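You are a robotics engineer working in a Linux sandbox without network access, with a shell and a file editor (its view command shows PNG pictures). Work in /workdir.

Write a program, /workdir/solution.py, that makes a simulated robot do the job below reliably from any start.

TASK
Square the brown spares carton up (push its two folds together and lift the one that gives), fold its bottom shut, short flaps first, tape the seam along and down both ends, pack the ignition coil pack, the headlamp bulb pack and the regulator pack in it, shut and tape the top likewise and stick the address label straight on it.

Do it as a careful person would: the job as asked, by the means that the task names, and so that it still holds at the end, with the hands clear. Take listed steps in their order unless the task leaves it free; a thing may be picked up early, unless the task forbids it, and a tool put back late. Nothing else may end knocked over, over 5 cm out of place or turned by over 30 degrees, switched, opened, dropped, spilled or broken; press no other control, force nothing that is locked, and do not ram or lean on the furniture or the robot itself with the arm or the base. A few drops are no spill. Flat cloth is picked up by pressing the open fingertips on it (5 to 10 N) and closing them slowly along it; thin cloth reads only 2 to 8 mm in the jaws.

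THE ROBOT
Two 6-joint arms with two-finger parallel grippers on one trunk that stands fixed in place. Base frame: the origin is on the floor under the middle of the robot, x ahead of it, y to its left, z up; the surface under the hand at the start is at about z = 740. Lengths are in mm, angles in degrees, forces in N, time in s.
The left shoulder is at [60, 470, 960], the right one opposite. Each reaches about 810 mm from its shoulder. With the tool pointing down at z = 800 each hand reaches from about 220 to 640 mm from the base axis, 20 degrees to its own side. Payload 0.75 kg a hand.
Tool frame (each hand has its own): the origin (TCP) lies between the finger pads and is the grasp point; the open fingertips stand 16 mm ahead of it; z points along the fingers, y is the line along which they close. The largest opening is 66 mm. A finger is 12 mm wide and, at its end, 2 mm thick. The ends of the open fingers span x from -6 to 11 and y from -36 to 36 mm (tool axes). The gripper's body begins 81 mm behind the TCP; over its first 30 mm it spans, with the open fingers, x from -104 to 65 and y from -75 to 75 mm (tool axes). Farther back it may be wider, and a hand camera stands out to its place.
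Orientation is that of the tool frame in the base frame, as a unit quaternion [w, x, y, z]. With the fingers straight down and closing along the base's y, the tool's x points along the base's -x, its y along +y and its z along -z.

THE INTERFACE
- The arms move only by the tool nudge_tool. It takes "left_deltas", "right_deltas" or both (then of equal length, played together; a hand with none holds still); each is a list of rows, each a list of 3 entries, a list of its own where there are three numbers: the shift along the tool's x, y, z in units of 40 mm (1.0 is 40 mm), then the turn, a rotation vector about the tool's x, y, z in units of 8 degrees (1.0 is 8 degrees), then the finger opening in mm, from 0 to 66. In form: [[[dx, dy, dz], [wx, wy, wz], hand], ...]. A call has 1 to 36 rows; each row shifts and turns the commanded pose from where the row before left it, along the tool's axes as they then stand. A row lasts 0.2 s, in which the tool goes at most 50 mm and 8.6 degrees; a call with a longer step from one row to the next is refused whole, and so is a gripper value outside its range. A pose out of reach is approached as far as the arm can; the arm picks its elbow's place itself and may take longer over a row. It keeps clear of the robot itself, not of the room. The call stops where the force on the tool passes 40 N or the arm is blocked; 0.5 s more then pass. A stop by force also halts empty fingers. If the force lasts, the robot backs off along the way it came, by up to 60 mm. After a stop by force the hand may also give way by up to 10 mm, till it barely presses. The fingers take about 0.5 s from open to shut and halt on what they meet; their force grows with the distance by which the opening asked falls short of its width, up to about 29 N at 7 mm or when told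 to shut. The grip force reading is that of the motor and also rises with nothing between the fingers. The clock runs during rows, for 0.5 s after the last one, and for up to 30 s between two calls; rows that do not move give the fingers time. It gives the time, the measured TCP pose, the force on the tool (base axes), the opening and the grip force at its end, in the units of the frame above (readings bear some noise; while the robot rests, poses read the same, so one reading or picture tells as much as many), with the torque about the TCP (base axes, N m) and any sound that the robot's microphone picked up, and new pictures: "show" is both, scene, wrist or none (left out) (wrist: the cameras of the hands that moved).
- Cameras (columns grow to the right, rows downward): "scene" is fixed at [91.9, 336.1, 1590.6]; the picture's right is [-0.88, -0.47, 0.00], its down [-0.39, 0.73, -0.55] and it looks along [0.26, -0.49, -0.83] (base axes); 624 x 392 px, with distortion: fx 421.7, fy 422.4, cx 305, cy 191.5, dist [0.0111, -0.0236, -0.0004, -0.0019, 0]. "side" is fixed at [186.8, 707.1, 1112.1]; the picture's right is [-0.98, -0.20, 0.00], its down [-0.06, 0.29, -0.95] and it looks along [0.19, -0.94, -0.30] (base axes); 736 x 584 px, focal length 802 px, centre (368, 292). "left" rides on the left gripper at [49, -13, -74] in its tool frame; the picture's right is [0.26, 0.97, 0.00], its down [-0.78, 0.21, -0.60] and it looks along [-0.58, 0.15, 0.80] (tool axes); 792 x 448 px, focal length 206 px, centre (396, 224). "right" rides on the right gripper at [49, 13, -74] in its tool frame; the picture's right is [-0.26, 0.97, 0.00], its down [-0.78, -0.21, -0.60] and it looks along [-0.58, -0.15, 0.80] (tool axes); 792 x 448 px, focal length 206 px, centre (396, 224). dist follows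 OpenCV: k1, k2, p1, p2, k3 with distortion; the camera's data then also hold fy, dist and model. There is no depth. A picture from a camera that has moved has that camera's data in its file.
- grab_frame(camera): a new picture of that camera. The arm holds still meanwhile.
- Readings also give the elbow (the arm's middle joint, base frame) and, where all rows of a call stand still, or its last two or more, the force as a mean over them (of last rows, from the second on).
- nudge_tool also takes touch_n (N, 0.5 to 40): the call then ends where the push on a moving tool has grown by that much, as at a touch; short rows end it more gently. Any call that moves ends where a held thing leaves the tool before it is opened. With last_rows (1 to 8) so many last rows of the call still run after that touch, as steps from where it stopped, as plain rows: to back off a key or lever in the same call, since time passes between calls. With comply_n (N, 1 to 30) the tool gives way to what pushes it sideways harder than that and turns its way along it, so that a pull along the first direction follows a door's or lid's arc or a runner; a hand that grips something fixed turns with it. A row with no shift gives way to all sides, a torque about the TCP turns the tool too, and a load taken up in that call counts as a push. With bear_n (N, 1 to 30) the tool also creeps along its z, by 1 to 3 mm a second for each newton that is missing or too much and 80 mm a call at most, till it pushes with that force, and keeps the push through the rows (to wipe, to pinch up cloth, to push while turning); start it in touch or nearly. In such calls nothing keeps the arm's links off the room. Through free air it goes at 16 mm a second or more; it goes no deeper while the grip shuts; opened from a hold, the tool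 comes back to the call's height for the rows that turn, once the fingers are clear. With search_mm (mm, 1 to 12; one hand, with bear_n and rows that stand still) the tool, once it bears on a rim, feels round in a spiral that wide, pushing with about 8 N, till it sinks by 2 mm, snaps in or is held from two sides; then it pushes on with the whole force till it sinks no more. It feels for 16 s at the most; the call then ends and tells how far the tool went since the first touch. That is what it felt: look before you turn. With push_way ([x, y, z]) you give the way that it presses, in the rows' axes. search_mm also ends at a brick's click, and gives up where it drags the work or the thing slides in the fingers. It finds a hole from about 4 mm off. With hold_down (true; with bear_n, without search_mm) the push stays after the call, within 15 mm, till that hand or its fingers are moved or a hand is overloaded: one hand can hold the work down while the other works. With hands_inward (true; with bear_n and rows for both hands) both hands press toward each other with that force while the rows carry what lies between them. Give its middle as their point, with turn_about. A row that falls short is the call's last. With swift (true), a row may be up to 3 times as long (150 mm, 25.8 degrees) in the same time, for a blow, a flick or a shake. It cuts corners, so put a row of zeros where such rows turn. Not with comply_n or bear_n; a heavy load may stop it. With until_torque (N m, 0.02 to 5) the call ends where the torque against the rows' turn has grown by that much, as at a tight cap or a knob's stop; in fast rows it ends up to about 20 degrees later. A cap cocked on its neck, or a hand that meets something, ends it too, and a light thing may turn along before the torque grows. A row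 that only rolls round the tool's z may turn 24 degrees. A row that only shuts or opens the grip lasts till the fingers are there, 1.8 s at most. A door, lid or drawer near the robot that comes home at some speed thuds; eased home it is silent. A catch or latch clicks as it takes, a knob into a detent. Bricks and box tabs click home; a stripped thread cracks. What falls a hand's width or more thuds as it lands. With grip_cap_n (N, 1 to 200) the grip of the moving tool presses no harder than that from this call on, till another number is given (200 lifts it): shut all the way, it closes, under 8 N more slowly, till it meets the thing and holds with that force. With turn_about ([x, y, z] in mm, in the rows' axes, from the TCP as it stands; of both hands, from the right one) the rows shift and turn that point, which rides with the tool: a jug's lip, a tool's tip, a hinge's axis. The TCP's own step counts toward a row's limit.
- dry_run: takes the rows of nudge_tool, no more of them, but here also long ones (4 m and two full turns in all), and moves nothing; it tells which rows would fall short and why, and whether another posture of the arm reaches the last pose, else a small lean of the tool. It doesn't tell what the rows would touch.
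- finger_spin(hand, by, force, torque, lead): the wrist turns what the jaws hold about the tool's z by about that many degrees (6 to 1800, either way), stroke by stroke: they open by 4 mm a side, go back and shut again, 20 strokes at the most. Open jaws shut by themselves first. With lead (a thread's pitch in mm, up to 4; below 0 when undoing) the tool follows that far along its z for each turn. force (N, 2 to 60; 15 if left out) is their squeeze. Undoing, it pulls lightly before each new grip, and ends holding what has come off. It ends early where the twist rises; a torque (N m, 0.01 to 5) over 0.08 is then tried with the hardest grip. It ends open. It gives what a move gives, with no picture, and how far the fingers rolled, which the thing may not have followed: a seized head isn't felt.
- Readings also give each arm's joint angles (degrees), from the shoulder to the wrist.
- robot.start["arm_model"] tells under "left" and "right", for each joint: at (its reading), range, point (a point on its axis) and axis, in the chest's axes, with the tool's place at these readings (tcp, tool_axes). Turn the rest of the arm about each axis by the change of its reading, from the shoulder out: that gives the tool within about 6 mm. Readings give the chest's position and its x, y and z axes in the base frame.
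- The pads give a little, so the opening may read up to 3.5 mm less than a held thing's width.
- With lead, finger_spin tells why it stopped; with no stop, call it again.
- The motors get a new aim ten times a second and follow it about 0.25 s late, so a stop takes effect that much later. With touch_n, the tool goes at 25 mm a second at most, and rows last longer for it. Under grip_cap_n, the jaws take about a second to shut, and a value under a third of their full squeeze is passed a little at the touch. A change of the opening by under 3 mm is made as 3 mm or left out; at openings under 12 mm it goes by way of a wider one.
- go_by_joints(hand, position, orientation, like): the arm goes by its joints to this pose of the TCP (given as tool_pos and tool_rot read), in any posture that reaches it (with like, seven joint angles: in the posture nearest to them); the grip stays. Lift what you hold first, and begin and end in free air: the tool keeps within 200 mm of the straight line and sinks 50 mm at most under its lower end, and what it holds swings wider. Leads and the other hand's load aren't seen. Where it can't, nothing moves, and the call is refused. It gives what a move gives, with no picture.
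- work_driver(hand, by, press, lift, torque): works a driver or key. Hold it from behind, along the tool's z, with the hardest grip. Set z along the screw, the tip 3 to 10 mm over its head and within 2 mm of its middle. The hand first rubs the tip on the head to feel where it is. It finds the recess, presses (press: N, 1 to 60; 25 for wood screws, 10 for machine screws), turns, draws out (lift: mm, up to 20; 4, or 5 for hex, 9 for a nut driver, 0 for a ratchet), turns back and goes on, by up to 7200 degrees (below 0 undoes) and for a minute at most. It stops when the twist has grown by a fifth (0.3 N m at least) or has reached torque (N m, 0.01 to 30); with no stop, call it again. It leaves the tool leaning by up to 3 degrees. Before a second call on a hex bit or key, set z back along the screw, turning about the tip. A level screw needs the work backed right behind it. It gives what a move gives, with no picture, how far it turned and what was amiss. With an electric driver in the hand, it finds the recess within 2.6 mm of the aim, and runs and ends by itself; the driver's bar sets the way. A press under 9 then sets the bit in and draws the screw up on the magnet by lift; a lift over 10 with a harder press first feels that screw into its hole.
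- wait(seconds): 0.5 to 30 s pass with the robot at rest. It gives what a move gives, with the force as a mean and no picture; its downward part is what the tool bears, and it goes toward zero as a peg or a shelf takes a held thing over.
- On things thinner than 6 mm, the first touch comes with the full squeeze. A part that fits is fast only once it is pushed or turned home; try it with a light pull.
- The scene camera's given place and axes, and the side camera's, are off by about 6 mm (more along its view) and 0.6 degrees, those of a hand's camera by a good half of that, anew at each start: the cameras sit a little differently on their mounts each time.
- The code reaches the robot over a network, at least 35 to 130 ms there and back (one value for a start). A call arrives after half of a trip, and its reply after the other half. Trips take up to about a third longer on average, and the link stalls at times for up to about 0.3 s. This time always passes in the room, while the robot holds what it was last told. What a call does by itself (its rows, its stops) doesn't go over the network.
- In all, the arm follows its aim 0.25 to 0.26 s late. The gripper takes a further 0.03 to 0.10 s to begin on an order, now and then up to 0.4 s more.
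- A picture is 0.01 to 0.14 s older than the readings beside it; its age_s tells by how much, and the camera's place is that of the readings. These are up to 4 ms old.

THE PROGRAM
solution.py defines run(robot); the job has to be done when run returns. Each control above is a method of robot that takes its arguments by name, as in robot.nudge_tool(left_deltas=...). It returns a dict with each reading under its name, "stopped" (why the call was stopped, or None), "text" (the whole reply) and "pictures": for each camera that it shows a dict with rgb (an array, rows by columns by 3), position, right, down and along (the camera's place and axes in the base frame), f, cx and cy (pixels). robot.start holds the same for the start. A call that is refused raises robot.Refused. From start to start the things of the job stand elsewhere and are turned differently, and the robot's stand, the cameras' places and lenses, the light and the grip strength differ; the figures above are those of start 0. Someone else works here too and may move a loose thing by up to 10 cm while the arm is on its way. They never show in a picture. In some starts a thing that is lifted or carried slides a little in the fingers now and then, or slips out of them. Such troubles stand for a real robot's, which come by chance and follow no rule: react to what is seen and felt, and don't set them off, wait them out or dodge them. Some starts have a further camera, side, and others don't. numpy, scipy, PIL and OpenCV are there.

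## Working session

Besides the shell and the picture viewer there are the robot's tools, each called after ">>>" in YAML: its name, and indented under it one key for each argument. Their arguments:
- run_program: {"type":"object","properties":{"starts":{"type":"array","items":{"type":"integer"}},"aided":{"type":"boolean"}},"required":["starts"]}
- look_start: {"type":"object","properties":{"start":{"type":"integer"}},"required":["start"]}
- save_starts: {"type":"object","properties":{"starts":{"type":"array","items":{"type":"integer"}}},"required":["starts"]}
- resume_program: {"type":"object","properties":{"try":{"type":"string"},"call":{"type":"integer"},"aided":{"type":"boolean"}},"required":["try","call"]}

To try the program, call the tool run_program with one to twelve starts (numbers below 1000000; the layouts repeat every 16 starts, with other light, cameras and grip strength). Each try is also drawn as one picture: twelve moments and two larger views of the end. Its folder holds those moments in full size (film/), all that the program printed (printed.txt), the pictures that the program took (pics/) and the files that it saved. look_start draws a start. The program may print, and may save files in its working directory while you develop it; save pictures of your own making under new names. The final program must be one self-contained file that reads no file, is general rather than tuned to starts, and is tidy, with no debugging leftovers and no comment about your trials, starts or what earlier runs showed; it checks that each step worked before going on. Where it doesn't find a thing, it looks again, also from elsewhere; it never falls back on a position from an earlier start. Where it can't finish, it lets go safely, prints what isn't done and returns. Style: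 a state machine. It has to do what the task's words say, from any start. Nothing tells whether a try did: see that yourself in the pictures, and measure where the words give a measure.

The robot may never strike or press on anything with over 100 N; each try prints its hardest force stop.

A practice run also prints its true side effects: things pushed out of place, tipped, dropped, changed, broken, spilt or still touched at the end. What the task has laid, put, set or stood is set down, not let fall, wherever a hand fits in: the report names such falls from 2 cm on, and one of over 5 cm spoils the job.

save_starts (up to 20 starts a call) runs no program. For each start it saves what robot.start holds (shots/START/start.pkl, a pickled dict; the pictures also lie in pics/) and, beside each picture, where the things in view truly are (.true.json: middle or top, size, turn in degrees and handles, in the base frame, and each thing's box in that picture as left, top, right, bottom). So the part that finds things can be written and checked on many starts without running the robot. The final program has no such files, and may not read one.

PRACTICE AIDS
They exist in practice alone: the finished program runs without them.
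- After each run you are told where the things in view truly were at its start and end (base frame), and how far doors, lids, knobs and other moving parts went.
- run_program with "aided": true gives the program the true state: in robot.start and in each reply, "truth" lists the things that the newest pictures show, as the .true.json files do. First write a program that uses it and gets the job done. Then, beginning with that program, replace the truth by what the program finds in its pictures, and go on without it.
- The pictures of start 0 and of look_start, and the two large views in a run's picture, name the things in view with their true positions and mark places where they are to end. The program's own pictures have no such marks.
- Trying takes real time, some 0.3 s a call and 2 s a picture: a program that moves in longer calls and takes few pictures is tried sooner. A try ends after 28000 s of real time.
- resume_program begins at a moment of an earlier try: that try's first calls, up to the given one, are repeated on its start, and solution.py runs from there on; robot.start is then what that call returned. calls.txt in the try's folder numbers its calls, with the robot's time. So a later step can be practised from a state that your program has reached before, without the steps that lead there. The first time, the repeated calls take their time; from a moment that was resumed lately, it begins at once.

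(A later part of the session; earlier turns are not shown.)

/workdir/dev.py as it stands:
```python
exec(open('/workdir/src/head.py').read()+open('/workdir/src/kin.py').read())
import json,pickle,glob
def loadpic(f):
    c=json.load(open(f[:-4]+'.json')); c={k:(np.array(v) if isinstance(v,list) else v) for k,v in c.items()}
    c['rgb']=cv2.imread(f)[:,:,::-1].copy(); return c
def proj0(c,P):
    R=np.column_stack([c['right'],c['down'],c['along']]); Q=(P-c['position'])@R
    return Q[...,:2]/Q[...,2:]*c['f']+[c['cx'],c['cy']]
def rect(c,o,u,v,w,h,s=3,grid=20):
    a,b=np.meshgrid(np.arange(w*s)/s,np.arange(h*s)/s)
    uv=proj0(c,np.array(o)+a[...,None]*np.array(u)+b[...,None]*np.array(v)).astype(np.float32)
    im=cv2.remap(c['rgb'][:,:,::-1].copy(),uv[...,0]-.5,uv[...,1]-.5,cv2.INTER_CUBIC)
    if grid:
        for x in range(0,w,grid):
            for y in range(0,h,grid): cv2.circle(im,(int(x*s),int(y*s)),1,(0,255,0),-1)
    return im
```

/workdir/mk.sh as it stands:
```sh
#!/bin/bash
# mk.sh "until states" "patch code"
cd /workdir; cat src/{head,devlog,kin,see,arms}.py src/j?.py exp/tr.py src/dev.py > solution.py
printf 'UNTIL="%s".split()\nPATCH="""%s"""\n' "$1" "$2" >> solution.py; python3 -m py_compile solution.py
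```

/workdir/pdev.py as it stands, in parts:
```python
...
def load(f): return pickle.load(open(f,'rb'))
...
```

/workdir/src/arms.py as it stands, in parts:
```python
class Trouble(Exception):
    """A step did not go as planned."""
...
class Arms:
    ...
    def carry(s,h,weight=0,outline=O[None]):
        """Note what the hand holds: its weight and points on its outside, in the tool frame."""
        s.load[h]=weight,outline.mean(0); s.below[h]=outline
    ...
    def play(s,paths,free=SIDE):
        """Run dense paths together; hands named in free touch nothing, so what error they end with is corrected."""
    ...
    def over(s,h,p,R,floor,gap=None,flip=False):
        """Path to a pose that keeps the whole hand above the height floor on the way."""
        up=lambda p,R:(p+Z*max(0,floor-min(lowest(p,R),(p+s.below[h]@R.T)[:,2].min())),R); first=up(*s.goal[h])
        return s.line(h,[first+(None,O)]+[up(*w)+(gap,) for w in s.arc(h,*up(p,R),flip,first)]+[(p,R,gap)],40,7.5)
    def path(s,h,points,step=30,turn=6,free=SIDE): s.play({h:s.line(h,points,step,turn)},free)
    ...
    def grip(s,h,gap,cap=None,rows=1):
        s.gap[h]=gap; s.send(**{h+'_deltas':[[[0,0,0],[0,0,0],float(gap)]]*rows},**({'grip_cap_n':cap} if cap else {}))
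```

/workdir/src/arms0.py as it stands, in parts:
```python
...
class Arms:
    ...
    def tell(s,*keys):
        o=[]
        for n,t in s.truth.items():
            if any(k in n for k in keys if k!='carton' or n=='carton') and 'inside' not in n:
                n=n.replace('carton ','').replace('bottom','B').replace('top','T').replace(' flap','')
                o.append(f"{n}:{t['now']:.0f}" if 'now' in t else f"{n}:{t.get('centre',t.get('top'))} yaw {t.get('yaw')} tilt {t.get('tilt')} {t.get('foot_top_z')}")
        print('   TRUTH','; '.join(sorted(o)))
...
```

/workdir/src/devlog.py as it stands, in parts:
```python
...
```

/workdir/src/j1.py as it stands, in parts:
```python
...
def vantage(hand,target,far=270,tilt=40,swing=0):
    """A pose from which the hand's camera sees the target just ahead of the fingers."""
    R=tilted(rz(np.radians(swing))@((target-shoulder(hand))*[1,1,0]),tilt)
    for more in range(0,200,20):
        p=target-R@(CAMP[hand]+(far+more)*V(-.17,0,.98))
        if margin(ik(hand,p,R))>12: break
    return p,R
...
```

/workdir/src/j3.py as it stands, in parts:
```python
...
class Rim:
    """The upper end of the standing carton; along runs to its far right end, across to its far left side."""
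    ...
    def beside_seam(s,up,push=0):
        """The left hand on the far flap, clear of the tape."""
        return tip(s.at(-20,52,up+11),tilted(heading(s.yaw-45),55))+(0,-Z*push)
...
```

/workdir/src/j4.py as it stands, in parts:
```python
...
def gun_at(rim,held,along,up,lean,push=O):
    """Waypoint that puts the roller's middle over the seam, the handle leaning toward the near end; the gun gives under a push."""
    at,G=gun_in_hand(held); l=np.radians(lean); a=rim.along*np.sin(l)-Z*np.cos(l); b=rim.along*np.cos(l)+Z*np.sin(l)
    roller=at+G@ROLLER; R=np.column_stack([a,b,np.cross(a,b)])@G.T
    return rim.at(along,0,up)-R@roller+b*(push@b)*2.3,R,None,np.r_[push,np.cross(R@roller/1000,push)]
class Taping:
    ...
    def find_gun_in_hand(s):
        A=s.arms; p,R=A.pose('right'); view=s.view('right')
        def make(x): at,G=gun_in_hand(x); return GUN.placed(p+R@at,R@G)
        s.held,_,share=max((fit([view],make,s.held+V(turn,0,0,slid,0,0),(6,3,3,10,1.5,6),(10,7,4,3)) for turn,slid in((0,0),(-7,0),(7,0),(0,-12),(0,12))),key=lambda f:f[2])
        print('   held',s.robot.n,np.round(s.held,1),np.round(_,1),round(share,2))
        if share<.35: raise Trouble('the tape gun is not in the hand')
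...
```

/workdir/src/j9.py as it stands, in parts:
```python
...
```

```bash
cd /workdir; cat src/j4.py src/j9.py src/dev.py src/devlog.py exp/tr.py; cat pj.py pv.py
```

```text
GUN_GRIP=V(-80,-26.4,1); GUN_WEIGHT=5.5
def gun_grasp(x):
    """The pose in which the right hand takes the lying gun by the front of its handle."""
    p=V(x[0],x[1],TABLE+29)+rz(np.radians(x[2]))@GUN_GRIP
    poses=[tip(p,tilted(heading(x[2]+d),15,0)) for d in(0,4,-4,8,-8,12,-12)]
    return max(poses,key=lambda w:min(4,slack('right',[w]+gun_lift(*w,x[2]))))
def gun_lift(p,R,yaw):
    """The gun turns in the fingertips, its head on the table, until its handle bears on the hand."""
    u=heading(yaw); return [(p+190*(u*(1-np.cos(t))+Z*np.sin(t)),R) for t in np.radians(np.linspace(0,56,15))]
def gun_in_hand(x):
    """The gun's place and axes in the tool frame, from its three turns and three shifts in the fingers."""
    G=tilted(X,x[0],0).T@rv((x[1],0,x[2])); return Z*16-G@(GUN_GRIP+x[3:6]),G
def gun_at(rim,held,along,up,lean,push=O):
    """Waypoint that puts the roller's middle over the seam, the handle leaning toward the near end; the gun gives under a push."""
    at,G=gun_in_hand(held); l=np.radians(lean); a=rim.along*np.sin(l)-Z*np.cos(l); b=rim.along*np.cos(l)+Z*np.sin(l)
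    roller=at+G@ROLLER; R=np.column_stack([a,b,np.cross(a,b)])@G.T
    return rim.at(along,0,up)-R@roller+b*(push@b)*2.3,R,None,np.r_[push,np.cross(R@roller/1000,push)]
class Taping:
    """Working the tape gun."""
    def take_gun(s):
        A=s.arms; h='right'; x=s.places['gun']; p,R=gun_grasp(x); high=HEIGHT[s.end]+130
        A.play({h:A.over(h,p+Z*130,R,high,50)})
        s.places['gun']=seen=s.locate('tape gun',THINGS['gun'],[x],(8,8,5),('scene',h),V(*x[:2],TABLE),high); s.tell()
        if norm(seen[:2]-x[:2])>25: return 'take_gun'
        p,R=gun_grasp(seen); A.path(h,[(p-R[:,2]*60,R,50)]); A.path(h,[(p-R[:,2]*25,)]); A.path(h,[(p,)],12); A.grip(h,0,10); s.tell()
        if not 14<A.opening(h)<26: raise Trouble('the handle is not in the fingers')
        s.gun_rest=gun_lift(*A.pose(h),seen[2]); A.carry(h,3); A.play({h:s.gun_rest},()); s.tell('g1',('scene',h))
        s.held=V(62,0,0,0,0,3); A.carry(h,GUN_WEIGHT,GUN.placed(*gun_in_hand(s.held)).corners()); A.shift(h,Z*25,15); A.grip(h,0,200); s.tell('g2',('scene',h))
        return 'aim_gun'
    def find_gun_in_hand(s):
        A=s.arms; p,R=A.pose('right'); view=s.view('right')
        def make(x): at,G=gun_in_hand(x); return GUN.placed(p+R@at,R@G)
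        s.held,_,share=max((fit([view],make,s.held+V(turn,0,0,slid,0,0),(6,3,3,10,1.5,6),(10,7,4,3)) for turn,slid in((0,0),(-7,0),(7,0),(0,-12),(0,12))),key=lambda f:f[2])
        print('   held',s.robot.n,np.round(s.held,1),np.round(_,1),round(share,2))
        if share<.35: raise Trouble('the tape gun is not in the hand')
    def aim_gun(s):
        """Bring the gun beside the far end of the carton, and see how it sits in the fingers."""
        A=s.arms; rim=Rim(s.places['box'],s.end); s.find_gun_in_hand()
        A.play({'right':A.over('right',*gun_at(rim,s.held,185,-20,0)[:2],815),'left':A.over('left',*rim.on_both(46,0,60)[:2],rim.c[2]+80,66)}); s.tell('g3',('scene','right','side'))
        s.find_gun_in_hand(); s.find_box(4); s.tell(); return 'hold_flaps'
    def hold_flaps(s):
        A=s.arms; rim=Rim(s.places['box'],s.end)
        A.path('left',[rim.on_both(46,0,14)]); A.path('left',[rim.on_both(a,np.interp(a,(46,60,90),(0,10,18))) for a in np.linspace(46,90,12)],free=()); s.tell('h0',('scene','side'))
        s.places['box'][4:8]=90; return 'tape'
    def tape(s):
        A=s.arms; h='right'; rim=Rim(s.places['box'],s.end); t=-rim.along; G=lambda *w:gun_at(rim,s.held,*w)
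        A.path(h,[G(165,-55,0)]); A.path(h,[G(138,-55,-3)]); s.tell()
        A.path(h,[G(126,-55,-3),G(126,-55,-3,t*6)],4,free=()); s.tell('t0',('scene','side'))
        A.path(h,[G(126,-4,-3,t*6)],7,free=()); s.tell()
        A.path(h,[G(124,10,0,t*3),G(120,21,3,O),G(108,21,8,O),G(106,16,8,-Z*8)],4,3,free=()); s.tell('t1',('scene','side'))
        A.path(h,[G(-25,16,18,-Z*8)],8,free=()); s.tell('t2',('scene','side'))
        return 'tape_on'
    def tape_on(s):
        A=s.arms; h='right'; rim=Rim(s.places['box'],s.end); t=-rim.along; G=lambda *w:gun_at(rim,s.held,*w); p,R=A.goal['left']
        A.path('left',[(p,R,None,O),(p-R[:,2]*50+Z*10,),(p-R[:,2]*50+Z*10+rim.across*60,R,0),rim.beside_seam(30)],20); s.tell()
        A.path('left',[rim.beside_seam(0),rim.beside_seam(0,18)],6,free=()); s.tell('t3',('scene','side'))
        A.path(h,[G(-108,16,28,-Z*8)],8,free=()); s.tell()
        A.path(h,[G(-120,14,33,-Z*3),G(-131,8,38,O),G(-129,-6,43,O),G(-126,-8,45,-t*6)],4,3,free=()); s.tell('t4',('scene','side'))
        A.path(h,[G(-126,-65,45,-t*6)],7,free=()); s.tell('t5',('scene','side')); return 'cut'
    def cut(s): return None

class Job(Looking,Erecting,Folding,Taping):
    def __init__(s,robot):
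        s.robot=robot; s.rig=Rig(); s.arms=Arms(robot,s.rig); s.eye=None; s.places={}; s.home={}; s.end=None; s.state='survey'
    def step(s):
        s.state=getattr(s,s.state)()
    def work(s):
        while s.state: s.step()
def run(robot):
    Job(robot).work()

import glob,traceback
class Proxy:
    def __init__(s,r): s.r=r; s.start=s.last=r.start; s.n=s.nt=0; s.Refused=r.Refused; s.truth={}; s.pics=0; s.note(r.start)
    def note(s,r):
        for t in r.get('truth') or []: s.truth[t['name'].replace('brown spares ','')]=dict(t,n=s.n)
    def __getattr__(s,name):
        f=getattr(s.r,name)
        def call(**k):
            r=f(**k); s.n+=1; s.note(r)
            if 't' in r: s.last=r; s.nt=s.n
            if name=='grab_frame':
                c=k['camera']; pickle.dump(dict(r['pictures'][c],truth=r.get('truth'),q={h:JOB.arms.raw(h) for h in SIDE}),open(f'p{s.n}_{c}.pkl','wb'))
            else:
                if r['stopped']: print('  STOP',s.n,r['stopped'][:150])
                for l in r['text'].split('\n'):
                    if 'heard' in l or 'out of reach' in l or 'fell short' in l or 'falls short' in l: print('   >>',s.n,l[:160])
            return r
        return call
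def _key(r): return (r['t'],*r['left_tool_pos'],*r['right_tool_pos'])
def I(v): return ' '.join(str(int(round(x))) for x in v)
def _tell(s,name=None,cams=('scene',)):
    r=s.robot; n=r.n
    if not AIDED: return
    for c in cams:
        try: pic=r.grab_frame(camera=c)['pictures'][c]
        except Exception: continue
        if name: cv2.imwrite(name+{'scene':'c','side':'i','right':'r','left':'l'}[c]+'.png',pic['rgb'][:,:,::-1])
    T={k:t for k,t in r.truth.items() if t['n']>n}; A=s.arms
    try: c,B,th=truthbox(T); o=f"c {I(c)} l {np.degrees(np.arctan2(B[1,0],B[0,0])):.0f}/{np.degrees(np.arcsin(B[2,0])):.0f} hz {B[2,2]:.2f} th {th:.0f}"
    except Exception: o='-'
    fl=lambda e:'/'.join(str(round(T[k]['now'])) if (k:=f'carton {w} {e} flap') in T else '-' for w in('front','back','left','right'))
    if 'red tape gun' in T and A.load['right'][0]:
        g=T['red tape gun']; rim=Rim(s.places['box'],s.end); p,R=A.pose('right'); d=unit(V(*g['centre'])-g['handles'][0]); G0=R@gun_in_hand(getattr(s,'held',V(20,0,0,0,0,0)))[1]
        G=Rot.align_vectors([d,G0[:,1]],[unit(V(93.4,17,0)),Y],weights=[100,1])[0].as_matrix(); ro=V(*g['centre'])+G@V(135,-52,0)-(c+Z*50.5 if o!='-' else rim.c)
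        o+=f" ro {I((ro@rim.along,ro@rim.across,ro[2]))} gt {I(logR(G0.T@G))}"
    print('   T',name or '',o,'B',fl('bottom'),'T',fl('top'),'|',*[f"{h[0]} e {I(A.error(h))} f {I(A.felt(h))} g{A.opening(h):.0f}" for h in SIDE])
Job.tell=_tell
_cal=Rig.calibrate
def _calibrate(s,views,places):
    p,sh=_cal(s,views,places); print('   cal',' '.join(f'{n}:{I(x)}' for n,x in p.items()),'|',I([100*a for n,a in sh]),'| q',I(s.fix[6:12]),',',I(s.fix[18:24])); return p,sh
Rig.calibrate=_calibrate
def run(robot):
    global JOB,AIDED
    P=Proxy(robot); JOB=job=Job(P); states={}; AIDED='truth' in robot.start or any('truth' in x for x in [robot.start])
    if robot.start['t']>0:
        best=(9,None,None)
        for f in sorted(glob.glob('/workdir/runs/*/job.pkl'))[::-1]:
            try: d=pickle.load(open(f,'rb'))
            except Exception: continue
            for k in d:
                e=np.abs(np.array(k)-_key(robot.start)).max()
                if e<best[0]-1e-6: best=(e,f,d[k])
        j,a,r,P.n,P.truth,AIDED=pickle.loads(best[2]); job.__dict__.update(j); job.arms.__dict__.update(a); job.rig.__dict__.update(r); P.nt=P.n; print('resumed',best[:2])
        job.arms.__dict__.setdefault('below',{h:O[None] for h in SIDE}); exec(PATCH,globals())
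    step=Job.step; t0=time.time()
    def hooked(s):
        s.arms.now={a:b for a,b in s.arms.now.items() if a not in('pictures','truth')}
        strip=lambda o:{a:b for a,b in o.__dict__.items() if a not in('robot','arms','rig')}
        if P.last is not robot.start: states[_key(P.last)]=pickle.dumps((strip(s),strip(s.arms),strip(s.rig),P.nt,P.truth,AIDED)); pickle.dump(states,open('job.pkl','wb'))
        print(f"== {s.state} call {P.nt} t={P.last['t']:.0f} real={time.time()-t0:.0f}")
        if s.state in UNTIL and P.last is not robot.start: s.state=None; return
        step(s)
    Job.step=hooked
    try: job.work()
    except Exception: print(*[l[:150] for l in traceback.format_exc().split('\n') if l.strip() and not set(l)<=set(' ~^')][-6:],sep='\n'); job.tell('end',('scene','side'))
    print(f"== end call {P.n} t={P.last['t']:.0f} real={time.time()-t0:.0f}")
_LOG=open('log.txt','w') if os.path.basename(os.getcwd())!='workdir' else None
_print=print
def print(*a,**k): _print(*a,**k,file=_LOG,flush=True)
def parts(th):
    c,s=np.cos(th),np.sin(th); d=V(c,s,0); n=V(s,-c,0)
    W={'front':-75*d-1.75*Y,'back':75*d+1.75*Y,'left':-110*X-1.75*n,'right':110*X+1.75*n}; P={}
    for k,w in W.items():
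        P['carton' if k=='front' else f'carton {k} wall']=w; h=50.5 if k in('front','back') else 47
        P[f'carton {k} top flap']=w+Z*h; P[f'carton {k} bottom flap']=w-Z*h
    return P
def truthbox(T):
    """centre, axes (length: to right wall, width: to back wall, height: to top), wall angle"""
    th=[t['now'] if 'back' not in n else 180-t['now'] for n,t in T.items() if n.endswith('wall')]; th=np.radians(th[0] if th else 90)
    P=parts(th); a=[];b=[]
    for n,t in T.items():
        if n in P: a.append(P[n]); b.append(t['pivot'] if 'flap' in n else t['centre'])
    a=np.array(a);b=np.array(b,float); best=None
    for sg in (1,-1):
        aa=a*[1,1,sg]; R,e=Rot.align_vectors(b-b.mean(0),aa-aa.mean(0))[:2]
        if best is None or e<best[0]-1e-6: best=(e,R.as_matrix()*[1,1,sg],b.mean(0)-R.apply(aa.mean(0)))
    return best[2],best[1],np.degrees(th)
def box(A,name=None,quiet=False):
    T={}
    for cam in ('side','scene'): A.pic(cam,name and name+cam[1]); T.update(A.truth)
    A.truth=T; c,R,th=truthbox(T)
    if not quiet: print('BOX',name,c,'l',np.round(R[:,0],2).tolist(),'h',np.round(R[:,2],2).tolist(),'th',round(th,1)); A.tell('flap')
    return c,R,th
import glob as _g
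exec(''.join(open(f).read() for f in ['/workdir/src/%s.py'%n for n in('head','kin','see','arms')]+sorted(_g.glob('/workdir/src/j?.py'))+['/workdir/exp/tr.py']))
exec(open('/workdir/pdev.py').read().split('\n',1)[1])
from lay import LAY
exec('def tru'+open('/workdir/t9.py').read().split('def tru')[1].split('if __name__')[0])
def I(v): return ' '.join(str(int(round(x))) for x in v)
def jobstate(run,i=-1):
    d=load(f'runs/{run}/job.pkl'); j,a,r,n,T,_=pickle.loads(list(d.values())[i]); rig=Rig(); rig.__dict__.update(r); return j,a,rig,T
def pview(run,n,rig):
    f=_g.glob(f'runs/{run}/p{n}_*.pkl')[0]; cam=f.split('_')[-1][:-4]; d=load(f)
    return rig.view(cam,d,d['q'].get(cam) if 'q' in d else None),d
import sys,cv2,numpy as np,glob,os
# pv.py ncol name[:x0,y0,x1,y1[,scale]] ...   (names in last run or RUN=nnn); default crops by camera letter
d=sorted(glob.glob('/workdir/runs/'+os.environ.get('RUN','')+'*'))[-1]; ims=[]
D={'c':(150,0,490,300,1.3),'i':(130,60,620,450,1),'r':(130,0,660,448,.87),'l':(130,0,660,448,.87)}
for a in sys.argv[2:]:
    n,_,c=a.partition(':'); im=cv2.imread(f'{d}/{n}.png')
    if im is None: continue
    c=[float(x) for x in c.split(',')] if c else D.get(n[-1],(0,0,999,999,1)); x0,y0,x1,y1=map(int,c[:4]); k=c[4] if len(c)>4 else 1
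    im=cv2.resize(im[y0:y1,x0:x1],None,fx=k,fy=k,interpolation=cv2.INTER_CUBIC if k>=1 else cv2.INTER_AREA); cv2.putText(im,n,(3,14),0,.5,(0,255,255),1); ims.append(im)
nc=int(sys.argv[1]); h=max(i.shape[0] for i in ims); rows=[np.hstack([np.pad(i,((0,h-i.shape[0]),(0,0),(0,0))) for i in ims[k:k+nc]]) for k in range(0,len(ims),nc)]
w=max(r.shape[1] for r in rows); cv2.imwrite('/workdir/v/m.png',np.vstack([np.pad(r,((0,0),(0,w-r.shape[1]),(0,0))) for r in rows]))
```

```bash
cd /workdir; ls -t exp | head -20; for f in $(ls -t exp | head -5); do echo "--- $f"; cat exp/$f; done; cat runs/078*/log.txt | cut -c1-200; cat o3.py
```

```text
x.py
e1.py
gun.py
hd.py
hook46.py
fl.py
up.py
tu.py
tr.py
sq.py
e2.py
--- x.py
def f(s):
    A=s.arms; h='right'; rim=s.find_box(6,(82,90)); end=1
    A.play({h:A.over(h,*rim.astride(end,90,46,9)[:2],rim.c[2]+85,46)}); A.path(h,[rim.astride(end,45,46,9)])
    for wait in(0,25,0,0):
        A.path(h,[rim.astride(end,-6,46,9,3),rim.astride(end,-16,46,2,3),rim.astride(end,-34,46,1,3)],6,free=())
        if wait: s.robot.wait(seconds=wait)
        s.tell()
        A.path(h,[rim.astride(end,-6,46,3),rim.astride(end,45,46,9)],12,free=()); s.tell()
Job.f=f; JOB.state='f'
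--- e1.py
def run(robot):
    A=Arms(robot); c,B,th=box(A,'b'); l=B[:,0]; zh=c[2]+50.5; hand=mkhand(c,l,zh); h='right'
    A.both([hand(-1,110,76.8,60),hand(-1,160,76.8,110)],[hand(1,110,76.8,60),hand(1,140,76.8,120)],free=False); box(A,'f0')
    n=np.cross(l,Z)
    def P(inn,up,g,F=O):
        R=tilted(n,12,180); R=R if True else R
        return tip(V(*c[:2],zh-3.5)+l*(111.7-inn+g/2)+n*12+Z*up,R)+(g,F)
    print(n,ik(h,*P(40,60,50)[:2]))
    A.play({h:A.over(h,*P(40,70,50)[:2],zh+60,flip=False)}); A.path(h,[P(40,40,50)])
    A.path(h,[P(40,0,50,-Z*4)],step=6,free=False); box(A,'f1')
    A.path(h,[P(40,-25,46,-Z*5)],step=5,free=False); box(A,'f2')
    for g in(30,18,8,0):
        A.path(h,[P(g-4,-32,g,-Z*3)]*4,step=3,free=False); box(A,f'g{g}')
    A.path(h,[P(30,-32,40)]*3,free=False); A.path(h,[P(36,90,46)],step=10,free=False); box(A,'f3')
--- gun.py
PHI=np.radians(55)
TG=frame(V(np.sin(PHI),0,-np.cos(PHI)),V(-1,0,0))   # tool axes in gun frame
def gunpose(roller,travel,lean):
    t=unit(travel); l=np.radians(lean)
    a=-(Z*np.cos(l)+t*np.sin(l)); b=-t*np.cos(l)+Z*np.sin(l); G=np.column_stack([a,b,np.cross(a,b)])
    return np.array(roller,float)+G@V(-221,38,-6),G@TG
def pickgun(A,hp,yaw):
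    h='right'; G=rz(np.radians(yaw)); P=V(hp[0],hp[1],763)+G[:,0]*10; R=G@TG
    A.go(h,P+[0,0,110],R,True); A.move(h,P+[0,0,40],g=50); A.move(h,P,step=8)
    A.move(h,A.cmd[h][0]+P-A.pose(h)[0])
    A.grip(h,0,5); A.by(h,[0,0,150],step=10)
def gunsee(A,name):
    c,B,th=box(A,name)
    for n,t in A.truth.items():
        if 'tape' in n or 'gun' in n: print('   ',n,{k:v for k,v in t.items() if k not in('name','box')})
    return c,B
def inhand(A,h='right'):
    """gun axes and roller in the tool frame, from truth"""
    t=A.truth['red tape gun']; p,R=A.pose(h); d=unit(V(*t['centre'])-t['handles'][0]); G0=R@TG.T
    G=Rot.align_vectors([d,G0[:,1]],[unit(V(93.4,17,0)),Y],weights=[100,1])[0].as_matrix(); ro=V(*t['centre'])+G@V(137.6,-55,0)
    print('   roller',ro,'in tool',R.T@(ro-p),'turn',logR(R.T@G@TG)); return R.T@G,R.T@(ro-p)
def gunat(held,roller,travel,lean,F=O):
    t=unit(travel); l=np.radians(lean); a=-(Z*np.cos(l)+t*np.sin(l)); b=-t*np.cos(l)+Z*np.sin(l); R=np.column_stack([a,b,np.cross(a,b)])@held[0].T
    return roller-R@held[1],R,None,np.r_[F,np.cross(R@held[1]/1000,F)]
--- hd.py
def mkhand(c,l,zh,T=55):
    def hand(s,along,lat,up,rho=0,g=66,at=0,F=O,az=0,T=T):
        e=l*s; n=np.cross(e,Z); R=rz(np.radians(az))@tilted(-e,T,0)@rz(np.radians(-rho)); p=V(*c[:2],zh)+e*along+n*(lat-76.8)+Z*up
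        return tip(p+R[:,1]*at*g/2,R@rz(np.pi*(s<0)))+(g,e*F[0]+n*F[1]+Z*F[2])
    return hand
def long(a,r=54,off=5):
    t=np.radians(a); return r*np.sin(t)-off*np.cos(t),r*np.cos(t)+off*np.sin(t),V(0,np.cos(t),-np.sin(t))*min(6,1+a/14)
--- hook46.py
def mkhand(c,l,zh,T=55):
    def hand(s,along,lat,up,rho=0,g=66,at=0,F=O,az=0,T=T):
        e=l*s; n=np.cross(e,Z); R=rz(np.radians(az))@tilted(-e,T,0)@rz(np.radians(-rho)); p=V(*c[:2],zh)+e*along+n*(lat-76.8)+Z*up
        return tip(p+R[:,1]*at*g/2,R@rz(np.pi*(s<0)))+(g,e*F[0]+n*F[1]+Z*F[2])
    return hand
def long(a,r=54,off=5):
    t=np.radians(a); return r*np.sin(t)-off*np.cos(t),r*np.cos(t)+off*np.sin(t),V(0,np.cos(t),-np.sin(t))*min(6,1+a/14)
def run(robot):
    A=Arms(robot); h='right'
    c,B,th=box(A,'b'); hand=mkhand(c,B[:,0],c[2]+50.5)
    A.path(h,[hand(1,78,*long(a)[:2],0,0,0,long(a)[2]*(a-50)/40) for a in(90,70,50)]+[hand(1,90,30,90,0,0)],free=False)
    H=lambda lat,up,F=O:hand(1,25,lat,up+6,RHO,66,-np.sign(RHO),F,80,30)
    A.play({h:[w+(66,) for w in A.over(h,*H(30,80)[:2],c[2]+95,flip=False)]})
    c,B,th=box(A,'f1'); hand=mkhand(c,B[:,0],c[2]+50.5)
    A.path(h,[H(30,55)]); A.path(h,[H(*long(a,47,4)[:2],V(0,0,-7*(a-50)/40)) for a in np.linspace(50,90,8)]+[H(48,3,-Z*13)],free=False)
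    c,B,th=box(A,'f2'); hand=mkhand(c,B[:,0],c[2]+50.5)
    L=lambda lat,up,F=O:hand(-1,-25,lat,up,0,66,1,F,54,58)
    A.path('left',[L(-20,60)])
    for a0,a1 in((0,20),(20,45),(45,65),(65,90)):
        W=[(*long(a,57,6)[:2],V(0,np.cos(np.radians(a)),-np.sin(np.radians(a)))*np.interp(a,(0,12),(0,6))) for a in np.linspace(a0,a1,6)]
        A.both([L(*w) for w in W],[H(48,3,V(0,w[2][1]*.8,-13)) for w in W],free=False); box(A,f'a{a1}')
RHO=90
resumed (np.float64(0.19999999999998863), '/workdir/runs/077_start10/job.pkl')
== f call 174 t=291 real=0
   T c0 c 334 -205 866 l -44/-0 hz -1.00 th 88 ro -134 -5 -69 gt 0 2 -5 B 90/90/95/96 T -/0/0/- | l e -3 -1 -3 f 1 -1 -18 g0 r e -3 -3 -6 f 6 -1 -1 g23
   T c1 c 344 -212 866 l -42/-0 hz -1.00 th 88 ro -138 -7 -59 gt 0 1 -5 B 90/90/94/96 T -/1/0/- | l e -3 -1 -3 f 1 -1 -17 g0 r e -1 -4 -1 f 7 -1 -6 g22
   T c2 c 345 -214 866 l -41/-0 hz -1.00 th 88 ro -144 -5 -53 gt 0 2 -5 B 90/90/94/96 T -/1/0/- | l e -3 -1 -3 f 1 -1 -17 g0 r e -5 -4 4 f 12 -1 -12 g22
   T c3 c 345 -214 866 l -41/-0 hz -1.00 th 88 ro -175 -3 -69 gt 0 1 -4 B 90/90/94/96 T -/1/0/- | l e -3 -1 -3 f 1 -1 -17 g0 r e -1 -2 -5 f 0 2 -1 g22
   T c4 c 345 -214 866 l -41/-0 hz -1.00 th 88 ro -193 -3 -47 gt 0 1 -4 B 90/90/94/96 T -/1/0/- | l e -3 -1 -3 f 1 -1 -17 g0 r e 0 -1 -4 f 0 2 -1 g22
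   >> 190 heard: snap
   T c5 c 345 -214 866 l -41/-0 hz -1.00 th 88 ro -206 0 22 gt 0 1 -4 B 90/90/94/96 T -/1/0/- | l e -3 -1 -3 f 1 -1 -17 g0 r e -1 1 -5 f -1 0 0 g22
== cut call 190 t=306 real=34
== end call 192 t=306 real=34
from pj import *
def dense(P): return [(a[0]+(b[0]-a[0])*k,blend(a[1],b[1],k)) for a,b in zip(P,P[1:]) for k in(0,.25,.5,.75)]+[P[-1]]
def ops(x,end):
    r=Rim(x,end); o={}; sl=lambda h,P:slack(h,dense(P))
    for h in SIDE:
        o['s'+h[0]]=sl(h,[r.on_short(h,-50,115)]+r.fold_short(h)); o['l'+h[0]]=sl(h,[r.on_long(h,-35,115)]+r.fold_long(h))
    o['dip']=min(sl('right',[r.astride(e,90,46,9),r.astride(e,-34)]) for e in(1,-1)); o['tent']=sl('left',[r.on_both(50,0,50),r.on_both(50),r.on_both(90)]); o['hold']=sl('left',[r.beside_seam(60),r.beside_seam(0)])
    return o
j=Job.__new__(Job); W=set()
for s in range(16):
    j.home={k:tru(LAY[s],k) for k in PACKS}; W.add(tuple(j.work_place()[:4]))
for x in list(W)+[(385,-175,-50,80),(385,-175,-40,100)]: print(I(x),*[f'{k}:{a:.0f}/{b:.0f}' for (k,a),b in zip(ops(x,'bottom').items(),ops(x,'top').values())])
```

```bash
cd /workdir; cat lay.py; python3 -c "
import pickle,numpy as np
np.set_printoptions(precision=0,suppress=True,linewidth=200)
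L=pickle.load(open('lay.pkl','rb'))
for k,v in (L.items() if isinstance(L,dict) else enumerate(L)): print(k,{a:np.round(b).astype(int).tolist() for a,b in v.items()})
"; ls runs/078*/
```

```text
from dev import *
LAY={}
for s in range(16):
    T={}
    for f in sorted(glob.glob(f'/workdir/shots/{s}/pics/*.true.json')):
        d=json.load(open(f)); d=d if isinstance(d,list) else d.get('things',d)
        for t in d: T[t['name'].replace('brown spares ','')]=t
    LAY[s]=T
if __name__=='__main__':
    print([k for k in LAY[0] if 'flap' not in k and 'wall' not in k]); 
    for s,T in LAY.items():
        g=[t for n,t in T.items() if 'gun' in n or 'tape' in n]
        if s==0: print(g)
        f=lambda n:(I(T[n]['centre'][:2])+'/'+str(round(T[n]['yaw']))) if n in T else '-'
        I=lambda v:','.join(str(round(x)) for x in v)
        print(s,'C',f('carton'),'B',f('small goods board'),'F',f('label feeder'),'L',f('carton leaflet'),'G',[(I(t['centre'][:2]),t['yaw'],t.get('handles') or t.get('handle')) for t in g])
0 {'flat': [387, -225, -90], 'label': [506, 120, 0], 1: [332, 198, 0], 2: [287, 90, -90], 3: [377, 90, -90], 'gun': [447, -495, 10]}
1 {'flat': [423, -220, -103], 'label': [546, 183, -4], 1: [372, 278, 6], 2: [339, 166, -84], 3: [429, 176, -84], 'gun': [531, -483, 20]}
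2 {'flat': [403, -175, -97], 'label': [591, 197, -28], 1: [395, 219, -2], 2: [345, 113, -92], 3: [435, 109, -92], 'gun': [485, -481, 15]}
3 {'flat': [439, -216, -85], 'label': [590, 170, 7], 1: [382, 248, 0], 2: [337, 140, -90], 3: [427, 140, -90], 'gun': [473, -551, 7]}
4 {'flat': [432, -139, -81], 'label': [534, 213, -21], 1: [370, 322, -14], 2: [300, 229, -104], 3: [387, 207, -104], 'gun': [466, -451, 14]}
5 {'flat': [464, -196, -85], 'label': [582, 211, -8], 1: [398, 261, -6], 2: [342, 158, -96], 3: [431, 149, -96], 'gun': [507, -462, 19]}
6 {'flat': [380, -175, -111], 'label': [493, 209, 16], 1: [332, 248, 0], 2: [287, 140, -90], 3: [377, 140, -90], 'gun': [479, -497, 32]}
7 {'flat': [451, -199, -87], 'label': [590, 185, 27], 1: [340, 198, 82], 2: [441, 138, -8], 3: [453, 227, -8], 'gun': [496, -409, 32]}
8 {'flat': [382, -275, -93], 'label': [508, 98, -25], 1: [346, 240, -7], 2: [288, 138, -97], 3: [378, 127, -97], 'gun': [466, -521, 16]}
9 {'flat': [501, -224, -80], 'label': [590, 92, -1], 1: [393, 215, -8], 2: [333, 115, -98], 3: [422, 102, -98], 'gun': [489, -539, 5]}
10 {'flat': [467, -283, -94], 'label': [567, 110, 10], 1: [372, 110, 15], 2: [356, -6, -75], 3: [443, 17, -75], 'gun': [519, -556, 12]}
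11 {'flat': [364, -254, -99], 'label': [533, 99, 6], 1: [337, 222, -3], 2: [286, 117, -93], 3: [375, 112, -93], 'gun': [440, -583, 18]}
12 {'flat': [439, -291, -80], 'label': [552, 95, 14], 1: [378, 177, 3], 2: [340, 66, -87], 3: [430, 72, -87], 'gun': [517, -619, -19]}
13 {'flat': [481, -229, -80], 'label': [569, 112, -26], 1: [391, 176, -10], 2: [328, 78, -100], 3: [417, 62, -100], 'gun': [480, -530, 2]}
14 {'flat': [465, -213, -85], 'label': [571, 178, -20], 1: [382, 248, 0], 2: [337, 140, -90], 3: [427, 140, -90], 'gun': [480, -417, -29]}
15 {'flat': [444, -221, -97], 'label': [598, 151, -18], 1: [428, 263, -25], 2: [341, 184, -115], 3: [422, 146, -115], 'gun': [485, -452, -9]}
c0c.png
c0i.png
c1c.png
c1i.png
c2c.png
c2i.png
c3c.png
c3i.png
c4c.png
c4i.png
c5c.png
c5i.png
calls.txt
film
film.png
job.pkl
log.txt
p176_scene.pkl
p177_side.pkl
p179_scene.pkl
p180_side.pkl
p182_scene.pkl
p183_side.pkl
p185_scene.pkl
p186_side.pkl
p188_scene.pkl
p189_side.pkl
p191_scene.pkl
p192_side.pkl
pics
printed.txt
solution.py
```

```bash
cd /workdir; RUN=078 python3 pv.py 2 c5c:0,0,624,392,1 c5i:0,0,736,584,.7; tail -32 runs/077*/solution.py | head -5; grep -n "PATCH=" -A14 runs/078*/solution.py | tail -16;  grep -n "PATCH=" -A14 runs/077*/solution.py | tail -16
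```

```text
                e=np.abs(np.array(k)-_key(robot.start)).max()
                if e<best[0]-1e-6: best=(e,f,d[k])
        j,a,r,P.n,P.truth,AIDED=pickle.loads(best[2]); job.__dict__.update(j); job.arms.__dict__.update(a); job.rig.__dict__.update(r); P.nt=P.n; print('resumed',best[:2])
        job.arms.__dict__.setdefault('below',{h:O[None] for h in SIDE}); exec(PATCH,globals())
    step=Job.step; t0=time.time()
833:PATCH="""def f(s):
834-    A=s.arms; h='right'; rim=Rim(s.places['box'],s.end); t=-rim.along; G=lambda *w:gun_at(rim,s.held,*w)
835-    for k,(al,lean,F) in enumerate(((-126,45,5),(-128,36,6),(-132,27,7))):
836-        A.path(h,[G(al,-62,lean,-t*F)],5,3,free=()); s.tell(f'c{k}',('scene','side'))
837-    A.path(h,[G(-150,-62,27,O)],5,3,free=()); s.tell('c3',('scene','side'))
838-    A.path(h,[G(-165,-40,27,O)],5,3,free=()); s.tell('c4',('scene','side'))
839-    A.path(h,[G(-175,30,27,O)],10,3,free=()); s.tell('c5',('scene','side'))
840-    return 'cut'
841-Job.f=f; JOB.state='f'"""
833:PATCH="""def f(s):
834-    A=s.arms; h='right'; rim=Rim(s.places['box'],s.end); t=-rim.along; G=lambda *w:gun_at(rim,s.held,*w); p,R=A.goal['left']
835-    A.path('left',[(p,R,None,O),(p-R[:,2]*50+Z*10,),(p-R[:,2]*50+Z*10+rim.across*60,R,0),rim.beside_seam(30)],20)
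836-    A.path('left',[rim.beside_seam(0),rim.beside_seam(0,18)],6,free=())
837-    A.path(h,[G(-116,16,28,-Z*6)],8,free=()); s.tell()
838-    A.path(h,[G(-124,20,33,O),G(-138,14,45,O),G(-138,0,55,O)],4,3,free=()); s.tell('u0',('scene','side')); return 'g'
839-def g(s):
840-    A=s.arms; h='right'; rim=Rim(s.places['box'],s.end); t=-rim.along; G=lambda *w:gun_at(rim,s.held,*w)
841-    A.path(h,[G(-136,-14,55,O)],4,3,free=()); s.tell()
842-    A.path(h,[G(-126,-14,55,O),G(-126,-14,55,-t*4)],4,3,free=()); s.tell('u1',('scene','side'))
843-    for up in(-24,-34,-48,-62):
844-        A.path(h,[G(-126,up,55,-t*4-Z*2)],5,3,free=()); s.tell(f'u{up}',('scene','side'))
845-        if A.error(h)[2]>12: break
846-    return 'cut'
847-Job.f=f; Job.g=g; JOB.state='f'"""
```

View /workdir/v/m.png

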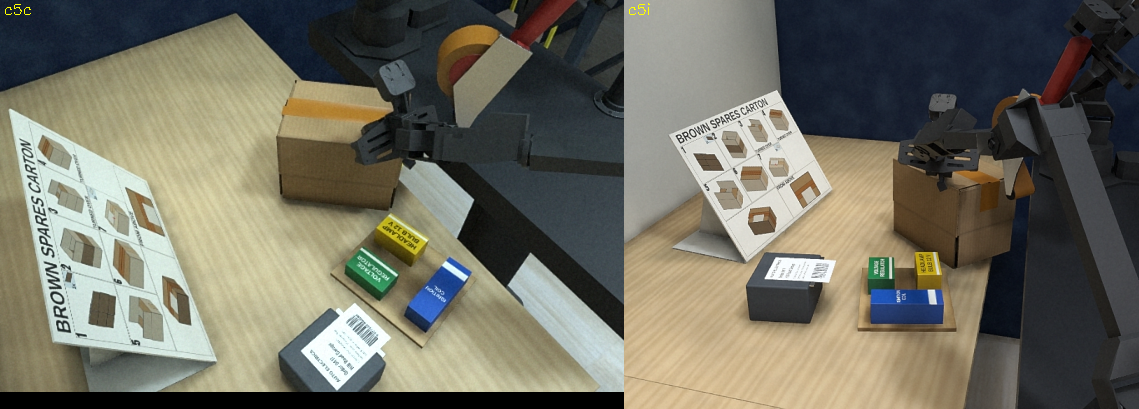

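```bash
cd /workdir
python3 - <<'E'
s=open('src/j4.py').read()
i=s.index("        A.path(h,[G(-108,16,28,-Z*8)]")
s=s[:i]+'''        A.path(h,[G(-116,16,28,-Z*6)],8,free=()); s.tell()
        A.path(h,[G(-124,20,33,O),G(-138,14,45,O),G(-138,0,55,O),G(-136,-14,55,O),G(-126,-14,55,O),G(-126,-14,55,-t*4)],4,3,free=()); s.tell('t4',('scene','side'))
        A.path(h,[G(-126,-58,55,-t*4-Z*2)],5,free=()); s.tell('t5',('scene','side')); return 'cut'
    def cut(s):
        """Draw the gun away until the tape parts, then take the left hand off."""
        A=s.arms; rim=Rim(s.places['box'],s.end); G=lambda *w:gun_at(rim,s.held,*w)
        A.path('right',[G(-145,-56,50,O)],5,3,free=())
        for far in(0,25,50):
            A.path('right',[G(-175-far/2,30+far,32,O)],10,3,free=()); s.tell()
            if 'snap' in A.now['text']: break
        else: raise Trouble('the tape does not part')
        A.path('left',[rim.beside_seam(0),rim.beside_seam(40)],10,free=()); return 'put_gun'
    def put_gun(s):
        """Stand the gun's head where it lay and let its handle down."""
        A=s.arms; h='right'; rim=Rim(s.places['box'],s.end); p,R=s.gun_rest[-1]
        A.play({'left':A.over('left',*vantage('left',rim.c,450),rim.c[2]+30,66)})
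        A.play({h:A.over(h,p+Z*60,R,rim.c[2]+35)}); s.find_gun_in_hand(); s.tell('p0',('scene','right'))
        A.path(h,[(p+Z*15,R)]); A.path(h,[(p,R)],5,free=()); s.tell('p1',('scene','right'))
        A.carry(h,2); A.grip(h,0,10); A.play({h:[(p,R,None,np.r_[-Z*2,O]) for p,R in s.gun_rest[::-1]]},()); s.tell('p2',('scene','right'))
        A.carry(h); A.grip(h,50,200); p,R=A.goal[h]; A.path(h,[(p,R,None,O),(p-R[:,2]*60,),(p+Z*130,)],20); s.tell('p3',('scene','right'))
        return 'flip'
    def flip(s): return None
'''
open('src/j4.py','w').write(s)
E
cat > exp/x.py <<'E'
def f(s):
    A=s.arms; rim=Rim(s.places['box'],s.end); A.path('left',[rim.beside_seam(0),rim.beside_seam(40)],10,free=()); return 'put_gun'
Job.f=f; JOB.state='f'
E
./mk.sh 'flip' "$(cat exp/x.py)"
```

```text
(no output)
```

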